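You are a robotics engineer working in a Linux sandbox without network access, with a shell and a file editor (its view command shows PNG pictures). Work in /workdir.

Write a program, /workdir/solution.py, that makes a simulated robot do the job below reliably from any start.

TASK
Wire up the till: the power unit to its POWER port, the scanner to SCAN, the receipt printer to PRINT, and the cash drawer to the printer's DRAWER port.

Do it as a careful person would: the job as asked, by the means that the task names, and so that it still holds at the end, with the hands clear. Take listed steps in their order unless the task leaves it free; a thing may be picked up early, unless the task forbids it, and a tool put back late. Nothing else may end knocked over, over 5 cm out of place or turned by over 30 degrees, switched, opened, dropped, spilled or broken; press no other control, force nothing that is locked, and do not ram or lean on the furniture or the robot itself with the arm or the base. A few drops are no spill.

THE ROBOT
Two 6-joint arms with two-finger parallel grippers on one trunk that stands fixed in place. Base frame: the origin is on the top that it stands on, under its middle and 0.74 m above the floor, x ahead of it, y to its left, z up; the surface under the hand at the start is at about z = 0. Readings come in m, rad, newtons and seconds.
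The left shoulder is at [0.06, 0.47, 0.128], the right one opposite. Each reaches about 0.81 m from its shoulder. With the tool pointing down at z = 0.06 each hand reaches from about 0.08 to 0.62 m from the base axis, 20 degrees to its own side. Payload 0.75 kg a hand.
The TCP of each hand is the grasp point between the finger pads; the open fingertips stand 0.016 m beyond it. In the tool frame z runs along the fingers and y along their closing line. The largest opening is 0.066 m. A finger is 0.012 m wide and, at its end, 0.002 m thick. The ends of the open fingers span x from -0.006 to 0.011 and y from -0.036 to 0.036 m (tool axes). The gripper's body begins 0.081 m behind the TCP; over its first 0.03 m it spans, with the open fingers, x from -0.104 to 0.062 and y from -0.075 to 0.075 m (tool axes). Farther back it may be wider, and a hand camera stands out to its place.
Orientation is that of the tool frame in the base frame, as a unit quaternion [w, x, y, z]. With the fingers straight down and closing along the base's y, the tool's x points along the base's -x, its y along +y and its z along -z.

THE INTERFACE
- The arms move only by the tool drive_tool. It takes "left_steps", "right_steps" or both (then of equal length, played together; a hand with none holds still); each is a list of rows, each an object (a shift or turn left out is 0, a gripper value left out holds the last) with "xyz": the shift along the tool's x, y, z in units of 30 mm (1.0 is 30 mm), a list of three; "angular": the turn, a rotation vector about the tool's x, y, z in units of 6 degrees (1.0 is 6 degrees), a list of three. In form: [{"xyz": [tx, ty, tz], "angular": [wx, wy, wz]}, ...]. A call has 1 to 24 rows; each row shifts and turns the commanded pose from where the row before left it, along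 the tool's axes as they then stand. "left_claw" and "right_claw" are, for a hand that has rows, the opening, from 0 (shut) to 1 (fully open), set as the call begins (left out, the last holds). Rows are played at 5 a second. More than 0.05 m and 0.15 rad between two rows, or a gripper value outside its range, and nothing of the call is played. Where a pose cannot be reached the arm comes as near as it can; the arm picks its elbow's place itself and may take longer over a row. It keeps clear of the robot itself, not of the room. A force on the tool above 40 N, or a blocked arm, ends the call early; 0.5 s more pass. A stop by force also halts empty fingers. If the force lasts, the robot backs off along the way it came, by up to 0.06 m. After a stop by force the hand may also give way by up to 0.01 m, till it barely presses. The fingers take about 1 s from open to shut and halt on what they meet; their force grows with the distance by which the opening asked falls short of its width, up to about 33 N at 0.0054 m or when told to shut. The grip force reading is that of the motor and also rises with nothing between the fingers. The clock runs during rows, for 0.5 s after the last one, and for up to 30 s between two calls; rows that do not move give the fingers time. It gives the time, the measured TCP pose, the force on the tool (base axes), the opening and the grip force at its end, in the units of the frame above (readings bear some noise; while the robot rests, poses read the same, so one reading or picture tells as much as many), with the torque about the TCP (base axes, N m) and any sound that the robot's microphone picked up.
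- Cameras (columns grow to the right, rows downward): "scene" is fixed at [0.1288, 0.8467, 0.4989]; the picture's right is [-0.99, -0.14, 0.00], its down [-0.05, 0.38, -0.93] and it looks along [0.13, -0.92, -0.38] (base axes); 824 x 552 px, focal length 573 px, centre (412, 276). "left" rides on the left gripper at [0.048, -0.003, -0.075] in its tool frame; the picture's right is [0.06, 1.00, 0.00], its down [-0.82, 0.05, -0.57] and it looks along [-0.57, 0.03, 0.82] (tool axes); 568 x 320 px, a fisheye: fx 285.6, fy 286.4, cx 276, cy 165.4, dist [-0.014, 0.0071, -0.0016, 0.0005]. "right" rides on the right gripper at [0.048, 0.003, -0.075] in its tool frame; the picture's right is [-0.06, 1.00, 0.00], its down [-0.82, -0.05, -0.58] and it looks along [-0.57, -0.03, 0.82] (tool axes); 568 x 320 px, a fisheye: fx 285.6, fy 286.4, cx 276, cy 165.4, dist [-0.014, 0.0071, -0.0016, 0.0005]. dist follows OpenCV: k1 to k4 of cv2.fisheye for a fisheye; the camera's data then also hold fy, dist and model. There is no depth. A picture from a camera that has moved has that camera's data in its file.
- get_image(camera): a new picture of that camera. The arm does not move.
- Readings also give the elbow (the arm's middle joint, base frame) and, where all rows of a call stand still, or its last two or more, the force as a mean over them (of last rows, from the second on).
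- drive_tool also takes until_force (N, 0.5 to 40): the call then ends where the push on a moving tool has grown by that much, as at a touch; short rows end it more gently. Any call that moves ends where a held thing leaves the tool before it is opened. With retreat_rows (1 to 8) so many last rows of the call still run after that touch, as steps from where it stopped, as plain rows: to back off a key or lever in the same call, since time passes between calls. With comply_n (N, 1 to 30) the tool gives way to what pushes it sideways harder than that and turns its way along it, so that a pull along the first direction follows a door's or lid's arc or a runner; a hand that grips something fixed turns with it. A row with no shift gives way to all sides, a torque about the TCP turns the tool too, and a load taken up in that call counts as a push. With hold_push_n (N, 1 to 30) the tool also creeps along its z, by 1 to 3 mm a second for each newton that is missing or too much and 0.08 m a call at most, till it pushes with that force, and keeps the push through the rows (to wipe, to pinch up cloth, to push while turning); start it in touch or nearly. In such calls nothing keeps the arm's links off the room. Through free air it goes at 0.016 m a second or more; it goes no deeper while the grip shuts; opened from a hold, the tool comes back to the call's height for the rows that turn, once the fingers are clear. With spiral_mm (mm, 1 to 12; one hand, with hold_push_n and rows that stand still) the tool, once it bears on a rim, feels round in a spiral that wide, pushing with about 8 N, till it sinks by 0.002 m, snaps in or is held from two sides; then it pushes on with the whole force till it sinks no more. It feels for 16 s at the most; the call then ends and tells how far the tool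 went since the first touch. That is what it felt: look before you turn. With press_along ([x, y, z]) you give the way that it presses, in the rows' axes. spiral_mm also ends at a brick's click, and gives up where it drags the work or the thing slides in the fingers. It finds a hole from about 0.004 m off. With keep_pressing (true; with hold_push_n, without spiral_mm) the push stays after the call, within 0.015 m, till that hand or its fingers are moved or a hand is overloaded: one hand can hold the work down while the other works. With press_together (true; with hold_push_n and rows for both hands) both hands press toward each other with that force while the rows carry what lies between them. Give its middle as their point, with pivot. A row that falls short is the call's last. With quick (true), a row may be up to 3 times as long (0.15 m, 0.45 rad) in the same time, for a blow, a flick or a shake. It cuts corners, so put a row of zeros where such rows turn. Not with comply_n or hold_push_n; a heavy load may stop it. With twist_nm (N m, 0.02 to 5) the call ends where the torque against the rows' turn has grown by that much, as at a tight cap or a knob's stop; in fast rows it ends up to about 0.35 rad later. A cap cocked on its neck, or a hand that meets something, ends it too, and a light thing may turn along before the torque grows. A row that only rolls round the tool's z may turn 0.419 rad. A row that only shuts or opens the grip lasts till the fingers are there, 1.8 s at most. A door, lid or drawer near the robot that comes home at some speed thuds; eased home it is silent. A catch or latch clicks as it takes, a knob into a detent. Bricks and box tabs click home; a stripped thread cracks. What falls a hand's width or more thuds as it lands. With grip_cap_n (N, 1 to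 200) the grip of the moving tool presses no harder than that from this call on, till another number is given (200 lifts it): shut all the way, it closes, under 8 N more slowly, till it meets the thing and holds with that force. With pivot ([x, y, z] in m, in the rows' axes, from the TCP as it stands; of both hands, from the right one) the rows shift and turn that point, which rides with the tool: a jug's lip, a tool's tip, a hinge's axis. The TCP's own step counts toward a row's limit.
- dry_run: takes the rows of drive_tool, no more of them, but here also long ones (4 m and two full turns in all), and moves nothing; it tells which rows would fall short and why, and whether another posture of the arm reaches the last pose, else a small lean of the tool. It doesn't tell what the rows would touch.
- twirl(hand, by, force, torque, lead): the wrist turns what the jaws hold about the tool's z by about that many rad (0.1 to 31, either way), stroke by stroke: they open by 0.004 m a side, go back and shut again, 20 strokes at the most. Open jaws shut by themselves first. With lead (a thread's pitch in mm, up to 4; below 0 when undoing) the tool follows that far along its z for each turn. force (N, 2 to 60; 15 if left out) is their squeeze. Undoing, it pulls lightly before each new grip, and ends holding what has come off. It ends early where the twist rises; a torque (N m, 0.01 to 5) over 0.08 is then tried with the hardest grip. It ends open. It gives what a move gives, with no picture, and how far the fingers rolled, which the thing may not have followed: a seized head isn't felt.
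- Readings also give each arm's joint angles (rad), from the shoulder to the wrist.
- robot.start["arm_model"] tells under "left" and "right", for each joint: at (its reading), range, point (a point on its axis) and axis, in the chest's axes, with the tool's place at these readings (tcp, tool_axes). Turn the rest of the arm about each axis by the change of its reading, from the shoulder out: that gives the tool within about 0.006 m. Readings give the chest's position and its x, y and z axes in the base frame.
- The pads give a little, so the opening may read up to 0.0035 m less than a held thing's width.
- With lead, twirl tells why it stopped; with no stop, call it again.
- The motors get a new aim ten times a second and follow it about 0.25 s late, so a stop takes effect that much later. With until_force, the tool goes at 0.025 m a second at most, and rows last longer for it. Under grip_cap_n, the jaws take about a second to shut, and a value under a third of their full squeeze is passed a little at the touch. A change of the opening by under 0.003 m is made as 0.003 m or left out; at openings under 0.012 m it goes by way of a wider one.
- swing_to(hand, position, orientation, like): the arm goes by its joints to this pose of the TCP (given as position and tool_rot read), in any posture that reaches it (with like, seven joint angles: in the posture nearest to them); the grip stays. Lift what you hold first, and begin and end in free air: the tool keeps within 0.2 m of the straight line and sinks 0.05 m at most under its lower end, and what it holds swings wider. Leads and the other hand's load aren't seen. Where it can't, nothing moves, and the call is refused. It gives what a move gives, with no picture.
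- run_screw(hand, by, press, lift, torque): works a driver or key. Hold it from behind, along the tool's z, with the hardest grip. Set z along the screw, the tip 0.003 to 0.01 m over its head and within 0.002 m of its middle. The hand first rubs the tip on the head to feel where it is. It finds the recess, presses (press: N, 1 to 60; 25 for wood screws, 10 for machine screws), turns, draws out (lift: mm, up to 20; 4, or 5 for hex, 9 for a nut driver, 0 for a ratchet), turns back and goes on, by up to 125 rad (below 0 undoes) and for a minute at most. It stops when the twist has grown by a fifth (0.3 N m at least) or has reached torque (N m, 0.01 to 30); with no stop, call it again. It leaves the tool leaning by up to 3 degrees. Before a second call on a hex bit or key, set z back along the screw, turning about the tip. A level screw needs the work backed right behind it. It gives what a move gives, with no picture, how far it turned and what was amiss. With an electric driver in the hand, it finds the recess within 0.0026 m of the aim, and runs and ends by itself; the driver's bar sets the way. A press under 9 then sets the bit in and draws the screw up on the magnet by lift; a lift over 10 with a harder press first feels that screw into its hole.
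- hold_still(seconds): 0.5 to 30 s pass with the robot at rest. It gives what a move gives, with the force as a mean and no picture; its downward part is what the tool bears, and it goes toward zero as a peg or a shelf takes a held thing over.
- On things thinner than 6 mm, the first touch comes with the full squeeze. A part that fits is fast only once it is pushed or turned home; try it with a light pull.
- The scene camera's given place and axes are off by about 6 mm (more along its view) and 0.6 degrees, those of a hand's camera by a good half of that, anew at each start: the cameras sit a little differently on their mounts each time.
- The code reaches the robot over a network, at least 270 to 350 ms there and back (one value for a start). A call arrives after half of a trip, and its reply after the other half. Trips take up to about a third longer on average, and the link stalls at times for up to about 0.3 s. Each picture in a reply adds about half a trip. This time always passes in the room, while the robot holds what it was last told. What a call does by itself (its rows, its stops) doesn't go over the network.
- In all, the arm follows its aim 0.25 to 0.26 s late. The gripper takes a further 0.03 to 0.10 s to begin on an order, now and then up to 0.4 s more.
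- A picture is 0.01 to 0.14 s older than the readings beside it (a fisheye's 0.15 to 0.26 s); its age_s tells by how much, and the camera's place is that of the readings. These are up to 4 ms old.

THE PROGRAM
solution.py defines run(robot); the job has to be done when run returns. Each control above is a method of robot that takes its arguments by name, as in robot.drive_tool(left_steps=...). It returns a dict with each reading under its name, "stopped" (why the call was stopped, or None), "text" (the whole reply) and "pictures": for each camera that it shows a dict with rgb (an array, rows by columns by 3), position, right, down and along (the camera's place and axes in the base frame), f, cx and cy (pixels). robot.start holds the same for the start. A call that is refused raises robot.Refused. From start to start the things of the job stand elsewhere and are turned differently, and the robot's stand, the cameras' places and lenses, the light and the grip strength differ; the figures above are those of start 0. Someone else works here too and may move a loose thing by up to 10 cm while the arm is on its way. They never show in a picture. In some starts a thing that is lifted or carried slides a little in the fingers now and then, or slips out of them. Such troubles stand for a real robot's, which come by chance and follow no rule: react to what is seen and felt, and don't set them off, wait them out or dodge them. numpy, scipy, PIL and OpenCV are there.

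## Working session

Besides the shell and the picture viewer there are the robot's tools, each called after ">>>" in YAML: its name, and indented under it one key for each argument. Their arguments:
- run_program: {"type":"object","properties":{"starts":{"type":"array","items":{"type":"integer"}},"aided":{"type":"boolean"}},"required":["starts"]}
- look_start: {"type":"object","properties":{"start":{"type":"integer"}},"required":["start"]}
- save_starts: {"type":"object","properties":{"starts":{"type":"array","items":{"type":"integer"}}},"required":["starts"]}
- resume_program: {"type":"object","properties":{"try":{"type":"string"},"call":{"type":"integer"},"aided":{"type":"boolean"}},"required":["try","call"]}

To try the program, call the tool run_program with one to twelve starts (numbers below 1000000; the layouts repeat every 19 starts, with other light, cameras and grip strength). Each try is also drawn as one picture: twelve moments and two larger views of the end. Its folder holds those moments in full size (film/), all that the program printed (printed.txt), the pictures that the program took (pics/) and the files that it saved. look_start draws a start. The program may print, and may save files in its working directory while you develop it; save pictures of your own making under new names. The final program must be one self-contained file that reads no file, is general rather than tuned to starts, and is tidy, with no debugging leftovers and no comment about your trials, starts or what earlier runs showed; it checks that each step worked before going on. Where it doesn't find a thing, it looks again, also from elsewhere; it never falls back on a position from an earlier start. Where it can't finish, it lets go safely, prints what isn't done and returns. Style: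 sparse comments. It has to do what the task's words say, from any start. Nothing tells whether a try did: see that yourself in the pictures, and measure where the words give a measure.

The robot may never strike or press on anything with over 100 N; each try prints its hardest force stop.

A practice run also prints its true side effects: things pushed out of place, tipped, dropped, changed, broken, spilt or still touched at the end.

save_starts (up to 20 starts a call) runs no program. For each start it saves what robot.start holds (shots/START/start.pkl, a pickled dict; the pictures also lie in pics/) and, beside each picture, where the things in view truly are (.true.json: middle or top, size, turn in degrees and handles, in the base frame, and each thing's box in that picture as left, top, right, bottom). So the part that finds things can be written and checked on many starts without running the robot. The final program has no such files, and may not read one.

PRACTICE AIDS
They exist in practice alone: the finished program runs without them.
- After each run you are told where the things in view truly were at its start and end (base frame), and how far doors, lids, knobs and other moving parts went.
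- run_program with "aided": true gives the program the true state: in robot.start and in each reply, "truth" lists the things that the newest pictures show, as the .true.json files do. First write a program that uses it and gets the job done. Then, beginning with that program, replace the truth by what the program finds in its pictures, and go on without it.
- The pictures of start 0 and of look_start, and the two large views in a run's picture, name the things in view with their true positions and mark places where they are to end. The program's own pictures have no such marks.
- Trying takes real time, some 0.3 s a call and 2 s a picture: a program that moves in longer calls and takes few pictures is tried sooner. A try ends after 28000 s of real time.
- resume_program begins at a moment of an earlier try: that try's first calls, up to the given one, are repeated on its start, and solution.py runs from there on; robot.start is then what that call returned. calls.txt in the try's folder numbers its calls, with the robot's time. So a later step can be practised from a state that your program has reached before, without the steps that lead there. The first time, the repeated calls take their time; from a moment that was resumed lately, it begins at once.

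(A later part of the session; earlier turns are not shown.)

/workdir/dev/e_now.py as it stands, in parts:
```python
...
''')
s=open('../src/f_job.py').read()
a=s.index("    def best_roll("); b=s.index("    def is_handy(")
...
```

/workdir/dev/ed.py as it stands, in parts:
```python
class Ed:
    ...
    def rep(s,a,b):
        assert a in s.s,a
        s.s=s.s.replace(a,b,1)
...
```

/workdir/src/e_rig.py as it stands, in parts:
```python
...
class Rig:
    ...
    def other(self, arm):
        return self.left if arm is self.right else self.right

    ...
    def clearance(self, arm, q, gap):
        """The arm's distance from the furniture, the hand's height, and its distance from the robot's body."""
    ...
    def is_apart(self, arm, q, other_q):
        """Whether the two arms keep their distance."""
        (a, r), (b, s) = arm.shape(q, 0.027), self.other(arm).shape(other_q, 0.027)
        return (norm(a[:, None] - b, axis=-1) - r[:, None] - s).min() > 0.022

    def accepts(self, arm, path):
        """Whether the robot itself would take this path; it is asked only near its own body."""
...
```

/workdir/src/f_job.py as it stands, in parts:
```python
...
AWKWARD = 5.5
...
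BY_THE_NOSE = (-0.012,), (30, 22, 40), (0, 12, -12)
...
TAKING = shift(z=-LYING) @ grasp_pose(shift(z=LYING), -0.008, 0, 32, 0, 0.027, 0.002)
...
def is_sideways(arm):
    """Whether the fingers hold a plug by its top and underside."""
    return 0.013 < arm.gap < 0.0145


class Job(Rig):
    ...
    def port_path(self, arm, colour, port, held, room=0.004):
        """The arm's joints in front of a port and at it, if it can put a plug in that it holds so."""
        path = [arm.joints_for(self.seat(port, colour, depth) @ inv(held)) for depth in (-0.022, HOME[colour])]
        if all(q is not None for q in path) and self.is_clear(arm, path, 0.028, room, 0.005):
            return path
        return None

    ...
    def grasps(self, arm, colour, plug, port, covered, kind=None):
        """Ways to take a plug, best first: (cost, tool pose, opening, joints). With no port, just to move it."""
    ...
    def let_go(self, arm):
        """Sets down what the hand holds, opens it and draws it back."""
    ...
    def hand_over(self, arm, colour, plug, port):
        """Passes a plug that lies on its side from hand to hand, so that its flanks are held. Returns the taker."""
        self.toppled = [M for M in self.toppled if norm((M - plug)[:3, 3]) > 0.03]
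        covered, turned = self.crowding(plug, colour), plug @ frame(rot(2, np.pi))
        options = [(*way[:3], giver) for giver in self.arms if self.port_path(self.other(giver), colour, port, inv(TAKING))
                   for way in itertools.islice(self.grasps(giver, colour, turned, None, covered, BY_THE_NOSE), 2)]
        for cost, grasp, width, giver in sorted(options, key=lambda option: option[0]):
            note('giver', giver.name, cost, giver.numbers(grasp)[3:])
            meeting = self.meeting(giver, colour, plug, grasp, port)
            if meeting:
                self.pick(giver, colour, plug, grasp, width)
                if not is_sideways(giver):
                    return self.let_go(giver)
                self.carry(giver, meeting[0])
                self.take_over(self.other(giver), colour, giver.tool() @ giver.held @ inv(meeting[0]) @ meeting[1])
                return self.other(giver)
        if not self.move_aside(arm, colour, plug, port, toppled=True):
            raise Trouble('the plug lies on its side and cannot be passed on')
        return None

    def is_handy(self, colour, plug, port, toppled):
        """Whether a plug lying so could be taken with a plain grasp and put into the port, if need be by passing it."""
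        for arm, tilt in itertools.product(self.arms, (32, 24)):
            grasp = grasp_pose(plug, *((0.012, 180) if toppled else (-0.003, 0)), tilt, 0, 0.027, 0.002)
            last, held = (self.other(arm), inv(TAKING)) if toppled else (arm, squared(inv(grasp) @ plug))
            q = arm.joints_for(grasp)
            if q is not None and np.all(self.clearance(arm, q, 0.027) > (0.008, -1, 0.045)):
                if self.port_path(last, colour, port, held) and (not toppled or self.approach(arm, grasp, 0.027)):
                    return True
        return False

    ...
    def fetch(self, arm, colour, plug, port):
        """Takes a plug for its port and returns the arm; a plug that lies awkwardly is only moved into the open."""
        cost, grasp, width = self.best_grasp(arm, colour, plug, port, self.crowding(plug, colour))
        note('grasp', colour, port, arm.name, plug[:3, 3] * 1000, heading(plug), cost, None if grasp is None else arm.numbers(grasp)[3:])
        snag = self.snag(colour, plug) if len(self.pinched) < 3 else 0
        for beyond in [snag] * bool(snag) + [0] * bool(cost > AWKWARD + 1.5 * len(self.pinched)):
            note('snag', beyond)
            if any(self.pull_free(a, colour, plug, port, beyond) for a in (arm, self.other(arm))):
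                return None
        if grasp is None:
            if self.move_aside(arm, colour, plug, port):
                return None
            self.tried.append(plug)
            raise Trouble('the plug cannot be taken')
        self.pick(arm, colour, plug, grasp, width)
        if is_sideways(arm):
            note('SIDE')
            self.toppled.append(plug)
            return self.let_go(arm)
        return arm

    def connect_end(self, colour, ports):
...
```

```bash
cd /workdir; cat src/e_rig.py; cat dev/final.py
```

```text
# ---------------------------------------------------------------- moving and looking
# What stands on the counter, in the row frame (mm): x from, x to, y from, y to, height.
FURNITURE = np.array([
    (0, 130, 270, 350, 82), (0, 100, 153, 237, 80), (14, 90, 163, 227, 171), (25, 80, 160, 230, 182),
    (0, 250, -110, 110, 78), (95, 250, -135, 135, 335),
    (0, 180, -275, -145, 96), (15, 160, -267, -153, 118), (0, 300, -498, -312, 92),
    (65, 400, 345, 700, 330), (-400, 400, 505, 800, 90), (-900, 900, -900, -670, 2000)]) / 1000
MAST = np.array([(0, 0, 0), (-0.27, 0, 0.5)])
PARKED = {'left': (0.23, 0.42, 0.24, -20), 'right': (0.30, -0.45, 0.22, 0)}
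# Views of the faces for learning an arm's errors: row x and y, height, yaw, tilt, lean.
SURVEY = {
    'left': [(-0.10, -0.06, 0.08, -25, 25, 10), (-0.10, 0, 0.08, 25, 40, 0), (-0.12, 0, 0.10, 65, 25, 0),
             (-0.09, 0.195, 0.08, 15, 35, -15), (-0.07, 0.29, 0.08, 0, 22, 0), (-0.12, 0.15, 0.10, -65, 25, 0)],
    'right': [(-0.10, -0.03, 0.08, 25, 40, 0), (-0.12, -0.2, 0.10, 65, 25, 0), (-0.08, -0.177, 0.07, 0, 35, 15),
              (-0.06, -0.34, 0.07, 0, 35, 0), (-0.10, -0.243, 0.08, -20, 25, -15), (-0.12, -0.2, 0.10, -65, 25, 0)]}


class Trouble(Exception):
    """A step did not work."""


class Rig:
    """Both arms in front of the devices: safe moves, pictures, and calibration."""

    def __init__(self, robot):
        self.robot = robot
        self.left, self.right = self.arms = Arm('left', robot.start), Arm('right', robot.start)
        self.row = shift(0.28, 0.075, PORT_HEIGHT)
        self.views = []
        self.whites = {}
        self.seated = {}
        self.snapped = False
        self.bumps = 0

    def other(self, arm):
        return self.left if arm is self.right else self.right

    def port(self, name):
        return self.row @ shift(y=PORTS[name][0] / 1000)

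    def clearance(self, arm, q, gap):
        """The arm's distance from the furniture, the hand's height, and its distance from the robot's body."""
        centres, radii = arm.shape(q, gap)
        x, y, _ = apply(inv(self.row), centres).T[:, :, None]
        plugs = [np.array((-42, 0, PORTS[port][0] - 9, PORTS[port][0] + 9, 40)) / 1000 for port in self.seated]
        x0, x1, y0, y1, top = np.vstack([FURNITURE, *plugs]).T
        out = np.stack([np.maximum(x0 - x, x - x1), np.maximum(y0 - y, y - y1), centres[:, 2:] - top])
        room = (norm(np.maximum(out, 0), axis=0) + np.minimum(out.max(0), 0)).min(1) - radii
        hand = centres[radii == 0]
        base = norm(hand - np.minimum(arm.shoulder, hand * [0, 0, 1] + [9, 9, 0]), axis=1).min() - 0.085
        mast = norm(centres - np.outer(np.clip(centres @ MAST[1] / (MAST[1] @ MAST[1]), 0, 1), MAST[1]), axis=1) - radii
        return np.array([room.min(), hand[:, 2].min(), min(base, mast.min() - 0.03)])

    def is_clear(self, arm, path, gap, room, floor):
        return path is not None and all(np.all(self.clearance(arm, q, gap) > (room, floor, 0)) for q in path)

    def is_apart(self, arm, q, other_q):
        """Whether the two arms keep their distance."""
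        (a, r), (b, s) = arm.shape(q, 0.027), self.other(arm).shape(other_q, 0.027)
        return (norm(a[:, None] - b, axis=-1) - r[:, None] - s).min() > 0.022

    def accepts(self, arm, path):
        """Whether the robot itself would take this path; it is asked only near its own body."""
        if min(self.clearance(arm, q, OPEN)[2] for q in path) > 0.06:
            return True
        path = arm.swing(arm.aim, path[0]) + list(path)
        path = [path[round(i)] for i in np.linspace(len(path) - 1, 0, min(len(path), 24))[::-1]]
        try:
            return 'fall short' not in self.robot.dry_run(**{arm.name + '_steps': arm.rows(arm.aim, path)})['text']
        except self.robot.Refused:
            return False

    def play(self, arm, aims, gap=None, rest=1):
        """Sends the arm through these joint aims."""
        aims = [q for a, b in zip([arm.aim] + aims, aims) for q in arm.swing(a, b)] + [(aims or [arm.aim])[-1]] * rest
        for i in range(0, len(aims), 24):
            order = {arm.name + '_steps': arm.rows(arm.aim, aims[i:i + 24])}
            if gap is not None:
                order[arm.name + '_claw'] = gap / OPEN
            try:
                reply = self.robot.drive_tool(**order)
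            except self.robot.Refused as refusal:
                raise Trouble(f'a move was refused: {refusal}')
            self.snapped |= 'snap' in reply['text']
            band = arm.sticking()
            for q in aims[i:i + 24]:
                arm.slack, arm.aim = np.clip(arm.slack + q - arm.aim, -band, band), q
            for each in self.arms:
                each.read(reply)
            if reply['stopped'] or 'out of reach' in reply['text']:
                self.bumps += bool(reply['stopped'])
                for each in self.arms if reply['stopped'] else [arm]:
                    each.aim, each.slack = each.q.copy(), np.zeros(6)
                raise Trouble(reply['stopped'] or 'a pose was out of reach')

    def glide(self, arm, goal, step=0.008):
        """A short straight move that allows for the joints' sticking."""
        path = arm.line(arm.tool(), goal, step)
        if path is None:
            raise Trouble('a pose was out of reach')
        change = path[-1] - arm.q
        loosen = (arm.sticking() * np.sign(change) - arm.slack) * np.clip(abs(change) / 0.012, 0, 1)
        self.play(arm, [arm.aim + loosen + q - arm.q for q in path])

    def creep(self, arm, step, run_up=0.0):
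        """Shifts the aim slowly; a run-up from behind first takes up the joints' sticking."""
        M = arm.forward(arm.aim)
        if run_up:
            poses = [shift(*step) @ shift(-run_up * part) @ M for part in (1, 1, 0.72, 0.5, 0.32, 0.18, 0.09, 0.04, 0)]
        else:
            poses = [shift(*step * part) @ M for part in (0.45, 0.75, 0.92, 1)]
        aims = [arm.inverse(P) for P in poses]
        if any(q is None for q in aims):
            raise Trouble('a pose was out of reach')
        self.play(arm, aims, rest=0)

    def route(self, arm, goal, gap=OPEN):
        """The legs of a free move to the tool pose `goal`, or None. After a bump it takes wider ways."""
        def escapes(q):
            wide = 0.05 * min(self.bumps, 3)
            found = [(wide, [q])]
            for x, z in ((0, 0.05), (-0.05, 0.05), (0, 0.12), (-0.07, 0.12), (0, 0.2)):
                via = arm.joints_for(shift(x, 0, z) @ arm.tool(q))
                if via is not None and abs(via - q).max() < 1.5:
                    found.append((abs(np.hypot(x, z) - wide), [q, via]))
            return found

        end = arm.joints_for(goal)
        if end is None or not self.is_clear(arm, [end], gap, 0.004, 0.005):
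            return None
        least = np.minimum(self.clearance(arm, arm.aim, gap), self.clearance(arm, end, gap)) - 0.002
        least = np.minimum(least, (0.018, 0.05, 0.01))
        hub = arm.joints_for(tool_pose(0.24, -0.14 * arm.side, 0.16, 30 * arm.side, 10))
        parked = arm.joints_for(tool_pose(*PARKED[arm.name]))
        middles = (0, []), (0.3, [hub]), (0.5, [parked]), (0.7, [parked, hub]), (0.7, [hub, parked])
        choices = [(a + b + c, up + middle + down[::-1])
                   for (a, up), (b, down), (c, middle) in itertools.product(escapes(arm.aim), escapes(end), middles)]
        other, asked = self.other(arm), 0
        for _, stops in sorted(choices, key=lambda choice: choice[0]):
            legs = [arm.swing(a, b) for a, b in zip(stops, stops[1:])]
            if all(np.all(self.clearance(arm, q, gap) > least) and (other.held is None or self.is_apart(arm, q, other.q))
                   for leg in legs for q in leg):
                if self.accepts(arm, sum(legs, [])):
                    return legs
                asked += 1
                if asked == 3:
                    break
        return None

    def travel(self, arm, goal, gap=OPEN):
        """Parks the other arm, unless it holds a plug, and makes a free move if there is a way."""
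        if self.other(arm).held is None:
            self.park(self.other(arm))
        legs = self.route(arm, goal, gap)
        if legs is None:
            return False
        if arm.gap > gap + 0.002:
            self.play(arm, [], gap, rest=3)
        for leg in legs:
            self.play(arm, leg, gap if leg is legs[-1] else None, rest=leg is legs[-1])
        if arm.gap < gap - 0.002:
            self.play(arm, [], gap, rest=3)
        return True

    def park(self, arm):
        goal = tool_pose(*PARKED[arm.name])
        if norm(arm.tool()[:3, 3] - goal[:3, 3]) > 0.04:
            for leg in self.route(arm, goal) or []:
                self.play(arm, leg, rest=0)

    def look(self, arm):
        pic = dict(self.robot.get_image(camera=arm.name)['pictures'][arm.name])
        q = arm.inverse(camera_pose(pic) @ inv(arm.mount))
        pic['q'] = arm.q if q is None else q
        pic['camera'] = arm.camera(pic['q'], arm.errors)
        pic['gray'] = pic['rgb'][..., :2].astype('f4').mean(-1)
        pic['free'] = 1 - finger_mask(pic, arm.camera_in_tool(), arm.gap)
        uv, seen = from_above(pic, np.arange(0.05, self.row[0, 3] - 0.01, 0.005), np.arange(-0.45, 0.45, 0.005), 0)
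        counter = sample(pic['rgb'], uv)[seen].astype('f4')
        if len(counter) > 200:
            self.whites[arm] = np.median(counter[counter.sum(1) >= np.median(counter.sum(1))], 0)
        white = self.whites.get(arm, np.percentile(pic['rgb'], 85, axis=(0, 1)))
        pic['balanced'] = blur(pic['rgb'] * (170 / white).astype('f4'), 0.6)
        return pic

    def learn(self, arm=None, pic=None, fit=None):
        """Adds a view of the faces, and fits the row's place and the arms' errors to all views."""
        if fit:
            spread = 2 * inv(fit[1] + np.diag(np.repeat([0.02, 0.06], 3) ** -2.0))
            spread += np.diag(np.repeat([0.0007, 0.003], 3) ** 2)
            self.views.append((arm, pic['q'], fit[0], np.linalg.cholesky(inv(spread)).T))

        def unpack(v):
            return frame(rot(2, v[3]), v[:3]), {self.left: v[4:16], self.right: v[16:]}

        def misses(v):
            row, errors = unpack(v)
            out = [weight @ to_vector(inv(row @ seen) @ a.camera(q, errors[a])) for a, q, seen, weight in self.views]
            out += [(errors[a][6:9] - a.eye) / 0.0007 for a in self.arms if a.eye is not None]
            out += [(v[2:4] - (PORT_HEIGHT, 0)) / (0.0005, 0.005), v[4:] / np.tile(ERROR_SPREAD, 2)]
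            return np.concatenate(out)

        v = np.r_[self.row[:3, 3], np.radians(heading(self.row)), self.left.errors, self.right.errors]
        n = 6 * len(self.views)
        for turn in range(6):
            r, J = jacobian(misses, v)
            w = np.ones(len(r))
            if turn > 1:
                w[:n] = np.repeat((1 + (r[:n].reshape(-1, 6) ** 2).sum(1) / 25) ** -0.5, 6)
            v = v - np.linalg.lstsq(J * w[:, None], r * w, rcond=None)[0]
        note('learn', (r[:n].reshape(-1, 6) ** 2).sum(1).round(), v[:4] * 1000)
        self.row, errors = unpack(v)
        for each in self.arms:
            each.errors = errors[each]

    def find_eye(self, arm, pics):
        """Measures where the camera sits against the open fingers, which stay dark in all pictures."""
        brightest = np.sort([pic['balanced'].mean(-1) for pic in pics], 0)[-2 if len(pics) > 5 else -1]
        points, tangents = [], []
        for side in (1, -1):
            corners = finger_outline(side, OPEN)
            for k, span in enumerate(((0.62, 0.97, 14), (0.15, 0.85, 8), (0.04, 0.3, 14))):
                points += list(corners[k] + np.outer(np.linspace(*span), corners[k + 1] - corners[k]))
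                tangents += [side * (corners[k + 1] - corners[k])] * span[2]
        points, tangents = np.array(points), np.array(tangents)

        def outline(pic, M):
            return points, *with_normals(pic, M, points, tangents)

        M, _, share = fit_outline(dict(pics[0], balanced=np.dstack([brightest] * 3)), inv(arm.mount),
                                  np.repeat((0.004, 0.002), 3), outline, 'black', (24, 12, 6, 3, 2))
        if share > 0.7:
            arm.eye = to_vector(inv(arm.mount) @ inv(M))[:3]
            self.learn()

    def calibrate(self, arm):
        """Finds the till with this arm's camera, then learns the arm's errors from several views."""
        for y, z, yaw in ((0.08, 0.14, 5), (0.02, 0.12, 0), (0.13, 0.12, 0), (0.05, 0.17, 15), (-0.05, 0.13, 10)):
            if self.travel(arm, tool_pose(0.2, y - 0.04 * arm.side, z, yaw * arm.side, 25)):
                pic = self.look(arm)
                fit = search_till(pic, pic['camera'])
                if fit and fit[2] >= 18:
                    break
        else:
            raise Trouble('the till was not found')
        self.learn(arm, pic, fit)
        pics = [pic]
        for x, y, z, *angles in SURVEY[arm.name]:
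            if self.travel(arm, tool_pose(self.row[0, 3] + x, self.row[1, 3] + y, z, *angles)):
                pics.append(self.look(arm))
                fit = locate_camera(pics[-1], inv(self.row) @ pics[-1]['camera'], 20, (0.02, 0.06))
                if fit and fit[2] >= 14:
                    self.learn(arm, pics[-1], fit)
        self.find_eye(arm, pics)


"""Builds the self-contained program from src, without the notes."""
import ast,glob,sys
src=''.join(open(f).read() for f in sorted(glob.glob('/workdir/src/?_*.py')))
lines=src.split('\n'); drop=set()
for n in ast.walk(ast.parse(src)):
    if isinstance(n,ast.Expr) and isinstance(n.value,ast.Call) and getattr(n.value.func,'id','')=='note':
        a=n.value.args
        if a and getattr(a[0],'value','')=='TROUBLE':
            lines[n.lineno-1]=' '*n.col_offset+"print(f'Setback: {trouble}')"
        else: drop|=set(range(n.lineno-1,n.end_lineno))
out='\n'.join(l for i,l in enumerate(lines) if i not in drop).rstrip('\n')+'\n'
compile(out,'solution','exec'); assert 'note(' not in out
open(sys.argv[1] if len(sys.argv)>1 else '/workdir/solution.py','w').write(out)
print(len(out.split('\n')),'lines; longest',max(map(len,out.split('\n'))))
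```

```bash
cd /workdir/dev; cat > /tmp/e1.py <<'EOF'
from ed import Ed
with Ed('f_job.py') as e:
    e.rep("""        options = [(*way[:3], giver) for giver in self.arms if self.port_path(self.other(giver), colour, port, inv(TAKING))
                   for way in itertools.islice(self.grasps(giver, colour, turned, None, covered, BY_THE_NOSE), 2)]
""","""        givers = [giver for giver in self.arms if self.port_path(self.other(giver), colour, port, inv(TAKING))]
        options = [(*way[:3], giver) for giver in givers
                   for way in itertools.islice(self.grasps(giver, colour, turned, None, covered, BY_THE_NOSE), 2)
                   if way[0] < AWKWARD + 3]
""")
    e.rep("""                if not is_sideways(giver):
                    return self.let_go(giver)
""","""                if not is_sideways(giver):
                    self.let_go(giver)
                    return None
""")
    e.rep("""            self.toppled.append(plug)
            return self.let_go(arm)
""","""            self.toppled.append(plug)
            self.let_go(arm)
            return None
""")
    e.rep('''"""Whether a plug lying so could be taken with a plain grasp and put into the port, if need be by passing it."""''',
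          '''"""Whether a plug lying so could be taken plainly and put into the port; a toppled one by passing it on."""''')
with Ed('e_rig.py') as e:
    e.rep("""            if all(np.all(self.clearance(arm, q, gap) > least) and (other.held is None or self.is_apart(arm, q, other.q))
                   for leg in legs for q in leg):
                if self.accepts(arm, sum(legs, [])):
""","""            path = sum(legs, [])
            if (all(np.all(self.clearance(arm, q, gap) > least) for q in path)
                    and (other.held is None or all(self.is_apart(arm, q, other.q) for q in path))):
                if self.accepts(arm, path):
""")
EOF
PYTHONPATH=. python3 /tmp/e1.py; cd /workdir; python3 dev/final.py; awk 'length>120{print FILENAME": "FNR": "length}' solution.py; python3 -m pyflakes solution.py 2>&1 | head; cat src/a_geom.py src/d_arm.py
```

```text
1688 lines; longest 120
python3.13: No module named pyflakes
"""Wires up the till with two arms, guided by the hand cameras. Lengths in m unless marked."""
import functools
import itertools

import cv2
import numpy as np
from numpy.linalg import inv, norm
from scipy.spatial.transform import Rotation

# ---------------------------------------------------------------- geometry


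def rot(axis, angle):
    c, s = np.cos(angle), np.sin(angle)
    i, j = (axis + 1) % 3, (axis + 2) % 3
    R = np.eye(3)
    R[i, i], R[i, j], R[j, i], R[j, j] = c, -s, s, c
    return R


def frame(R=np.eye(3), p=(0, 0, 0)):
    M = np.eye(4)
    M[:3, :3], M[:3, 3] = R, p
    return M


def shift(x=0.0, y=0.0, z=0.0):
    return frame(p=(x, y, z))


def apply(M, points):
    return np.asarray(points, float) @ M[:3, :3].T + M[:3, 3]


def from_vector(v):
    return frame(cv2.Rodrigues(np.array(v[3:6], float))[0], v[:3])


def to_vector(M):
    return np.r_[M[:3, 3], Rotation.from_matrix(M[:3, :3]).as_rotvec()]


def tool_pose(x, y, z, yaw=0.0, tilt=0.0, lean=0.0):
    """Fingers down, then tilted towards the heading `yaw` and leant about it (degrees)."""
    R = rot(2, np.radians(yaw)) @ rot(0, np.radians(lean)) @ rot(1, -np.radians(tilt))
    return frame(R @ np.diag([-1.0, 1, -1]), (x, y, z))


def heading(M):
    return np.degrees(np.arctan2(M[1, 0], M[0, 0]))


def jacobian(f, v, step=1e-6):
    r = f(v)
    return r, np.stack([(f(v + step * e) - r) / step for e in np.eye(len(v))], -1)


# ---------------------------------------------------------------- pictures


def camera_pose(pic):
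    u, _, v = np.linalg.svd(np.array([pic['right'], pic['down'], pic['along']]).T)
    return frame(u @ v, pic['position'])


def project(pic, X):
    r = np.hypot(X[..., 0], X[..., 1]) + 1e-12
    t = np.arctan2(r, X[..., 2])
    k, t2 = pic['dist'], t * t
    s = t * (1 + t2 * (k[0] + t2 * (k[1] + t2 * (k[2] + t2 * k[3])))) / r
    return np.stack([pic['cx'] + pic['f'] * s * X[..., 0], pic['cy'] + pic['fy'] * s * X[..., 1]], -1)


def sample(image, uv, how=cv2.INTER_LINEAR):
    uv = uv.astype('f4')
    return cv2.remap(image, uv[..., 0], uv[..., 1], how)


def blur(image, sigma):
    return cv2.GaussianBlur(image, (0, 0), sigma)


# ---------------------------------------------------------------- the arms
UPPER_ARM, FOREARM, HAND = np.array([0.05955, 0, 0.3]), 0.3, 0.1997
JOINT_LOW = np.array([-3.0, -1.75, 0.5, -2.95, 0.2, -2.98])
JOINT_HIGH = np.array([3.0, 1.18, 3.03, 2.95, 2.13, 2.98])
STIFFNESS = np.array([65, 250, 200, 70, 100, 50.0])
ERROR_SPREAD = np.array([15, 10, 10, 50, 20, 60, 3.5, 3.5, 3.5, 4, 4, 4]) / 1000
OPEN = 0.066

# Outline of the hand in tool axes (mm); the fingers' y is counted from their inner face.
FINGER = np.array([(-4, 2, 16), (8, 2, 16), (-11, 8, 0), (14, 8, 0), (-17, 14, -15), (20, 14, -15),
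                   (-24, 20, -28), (26, 20, -28), (0, 22, -30), (-30, 26, -42), (32, 26, -42), (0, 27, -45),
                   (-22, 28, -60), (22, 28, -60)]) / 1000
PALM = np.array([(x, y, z) for y in range(-76, 77, 19) for x, z in ((-30, -100), (30, -100), (-20, -80), (20, -80))]
                + [(x, y, -80) for y in (-76, 76) for x in (-10, 0, 10)]
                + [(x, y, z) for y in (-22, 0, 22) for x, z in ((-112, -122), (-104, -108), (-95, -95), (-62, -110))]
                + [(55, 0, -75), (63, 0, -87)] + [(x, 0, z) for x in (-10, 10) for z in (0, -12, -24)]) / 1000


class Arm:
    """Kinematics of one arm, with what has been learnt of its errors."""

    def __init__(self, name, start):
        self.name = name
        self.side = 1 if name == 'right' else -1
        self.shoulder = np.array([0.06, -0.47 * self.side, 0.128])
        self.errors = np.zeros(12)
        self.read(start)
        self.aim = self.q.copy()
        self.slack = np.zeros(6)
        self.mount = inv(self.forward(self.q)) @ camera_pose(start['pictures'][name])
        self.eye = None
        self.held = None

    def read(self, reply):
        R = Rotation.from_quat(np.roll(reply[self.name + '_tool_rot'], -1)).as_matrix()
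        self.q = self.inverse(frame(R, reply[self.name + '_position']))
        if self.q is None:
            self.q = np.delete(reply[self.name + '_joint angles'], 2)
        self.force = np.array(reply[self.name + '_ft_force'])
        self.gap = reply[self.name + '_finger_gap']

    def links(self, q):
        upper = rot(2, self.side * q[0]) @ rot(1, q[1])
        fore = upper @ rot(1, q[2])
        elbow = self.shoulder + upper @ UPPER_ARM
        wrist = elbow + FOREARM * fore[:, 2]
        R = fore @ rot(2, self.side * q[3]) @ rot(1, q[4]) @ rot(2, self.side * q[5])
        return frame(R, wrist + HAND * R[:, 2]), wrist, elbow, self.shoulder + UPPER_ARM[2] * upper[:, 2]

    def forward(self, q):
        return self.links(q)[0]

    def inverse(self, M):
        w = M[:3, 3] - HAND * M[:3, 2] - self.shoulder
        r, d, upper = np.hypot(w[0], w[1]), norm(w), norm(UPPER_ARM)
        cosine = (upper ** 2 + d ** 2 - FOREARM ** 2) / (2 * upper * d)
        if abs(cosine) > 1:
            return None
        azimuth, a = np.arctan2(w[1], w[0]), np.arctan2(r, w[2]) - np.arccos(cosine)
        lift = a - np.arctan2(UPPER_ARM[0], UPPER_ARM[2])
        fore = np.arctan2(r - upper * np.sin(a), w[2] - upper * np.cos(a))
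        W = (rot(2, azimuth) @ rot(1, fore)).T @ M[:3, :3]
        return np.array([self.side * azimuth, lift, fore - lift, self.side * np.arctan2(W[1, 2], W[0, 2]),
                         np.arccos(np.clip(W[2, 2], -1, 1)), self.side * np.arctan2(W[2, 1], -W[2, 0])])

    def tool(self, q=None):
        """Where the tool truly is, now or at other joint readings."""
        return self.forward((self.q if q is None else q) + self.errors[:6])

    def camera(self, q, errors):
        return self.forward(q + errors[:6]) @ self.mount @ from_vector(errors[6:])

    def camera_in_tool(self):
        return self.mount @ from_vector(self.errors[6:])

    def rates(self, q):
        """The tool's shift and turn in base axes for each joint."""
        back = frame(self.forward(q)[:3, :3].T)
        return jacobian(lambda v: to_vector(self.forward(v) @ back), q)[1]

    def sticking(self):
        """How far each joint's aim can run ahead before the joint follows."""
        return np.array([4, 2 + 20 * norm((self.links(self.q)[1] - self.shoulder)[:2]), 7, 2.5, 2.2, 4]) / 1000

    def joints_for(self, M, leeway=0.0):
        """The joint readings that truly put the tool at M, or None."""
        q = self.inverse(M)
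        if q is not None:
            q = q - self.errors[:6]
            if np.all(q > JOINT_LOW - leeway) and np.all(q < JOINT_HIGH + leeway):
                return q
        return None

    def numbers(self, M):
        """The arguments of tool_pose for M, with the yaw counted the way the wrist turns."""
        yaw, lean, tilt = Rotation.from_matrix(M[:3, :3] @ np.diag([-1.0, 1, -1])).as_euler('ZXY', degrees=True)
        x, y, _ = apply(M, (0, 0, -HAND)) - self.shoulder
        return np.r_[M[:3, 3], yaw + 360 * round((np.degrees(np.arctan2(y, x)) - yaw) / 360), -tilt, lean]

    def line(self, start, goal, step):
        """Joint readings along a straight move of the tool, or None."""
        a, b = self.numbers(start), self.numbers(goal)
        count = int(max(norm(b[:3] - a[:3]) / step, norm(b[3:] - a[3:]) / (220 * step))) + 1
        path = [self.joints_for(tool_pose(*n), 0.03) for n in np.linspace(a, b, count + 1)]
        if any(q is None for q in path) or abs(np.diff(path, axis=0)).max() > 0.6:
            return None
        return path[1:]

    def swing(self, a, b):
        """Joint readings evenly between a and b, close enough to be rows."""
        poses = [self.forward(q) for q in np.linspace(a, b, 7)]
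        steps = np.array([to_vector(inv(A) @ B) for A, B in zip(poses, poses[1:])])
        count = int(6 * max(norm(steps[:, :3], axis=1).max() / 0.035, norm(steps[:, 3:], axis=1).max() / 0.13)) + 1
        return list(np.linspace(a, b, count + 1)[1:])

    def rows(self, start, path):
        poses = [self.forward(q) for q in [start] + list(path)]
        steps = [to_vector(inv(A) @ B) for A, B in zip(poses, poses[1:])]
        return [{'xyz': list(v[:3] / 0.03), 'angular': list(v[3:] / np.radians(6))} for v in steps]

    def shape(self, q, gap):
        """Balls that cover the arm: centres and radii. The hand's outline comes first."""
        M, wrist, elbow, top = self.links(q + self.errors[:6])
        finger = FINGER + [0, gap / 2, 0]
        hand = apply(M, np.vstack([finger, finger * [1, -1, 1], PALM]))
        fore = np.vstack([apply(M, [(0, 0, -0.125), (0, 0, -0.165)]), np.linspace(wrist, elbow, 7)])
        across = 0.045 * rot(2, self.side * q[0])[:, 1]
        beam = [top + across, top - across, elbow + across, elbow - across]
        return np.vstack([hand, fore, beam]), np.r_[np.zeros(len(hand)), np.full(len(fore), 0.037), np.full(4, 0.013)]
```

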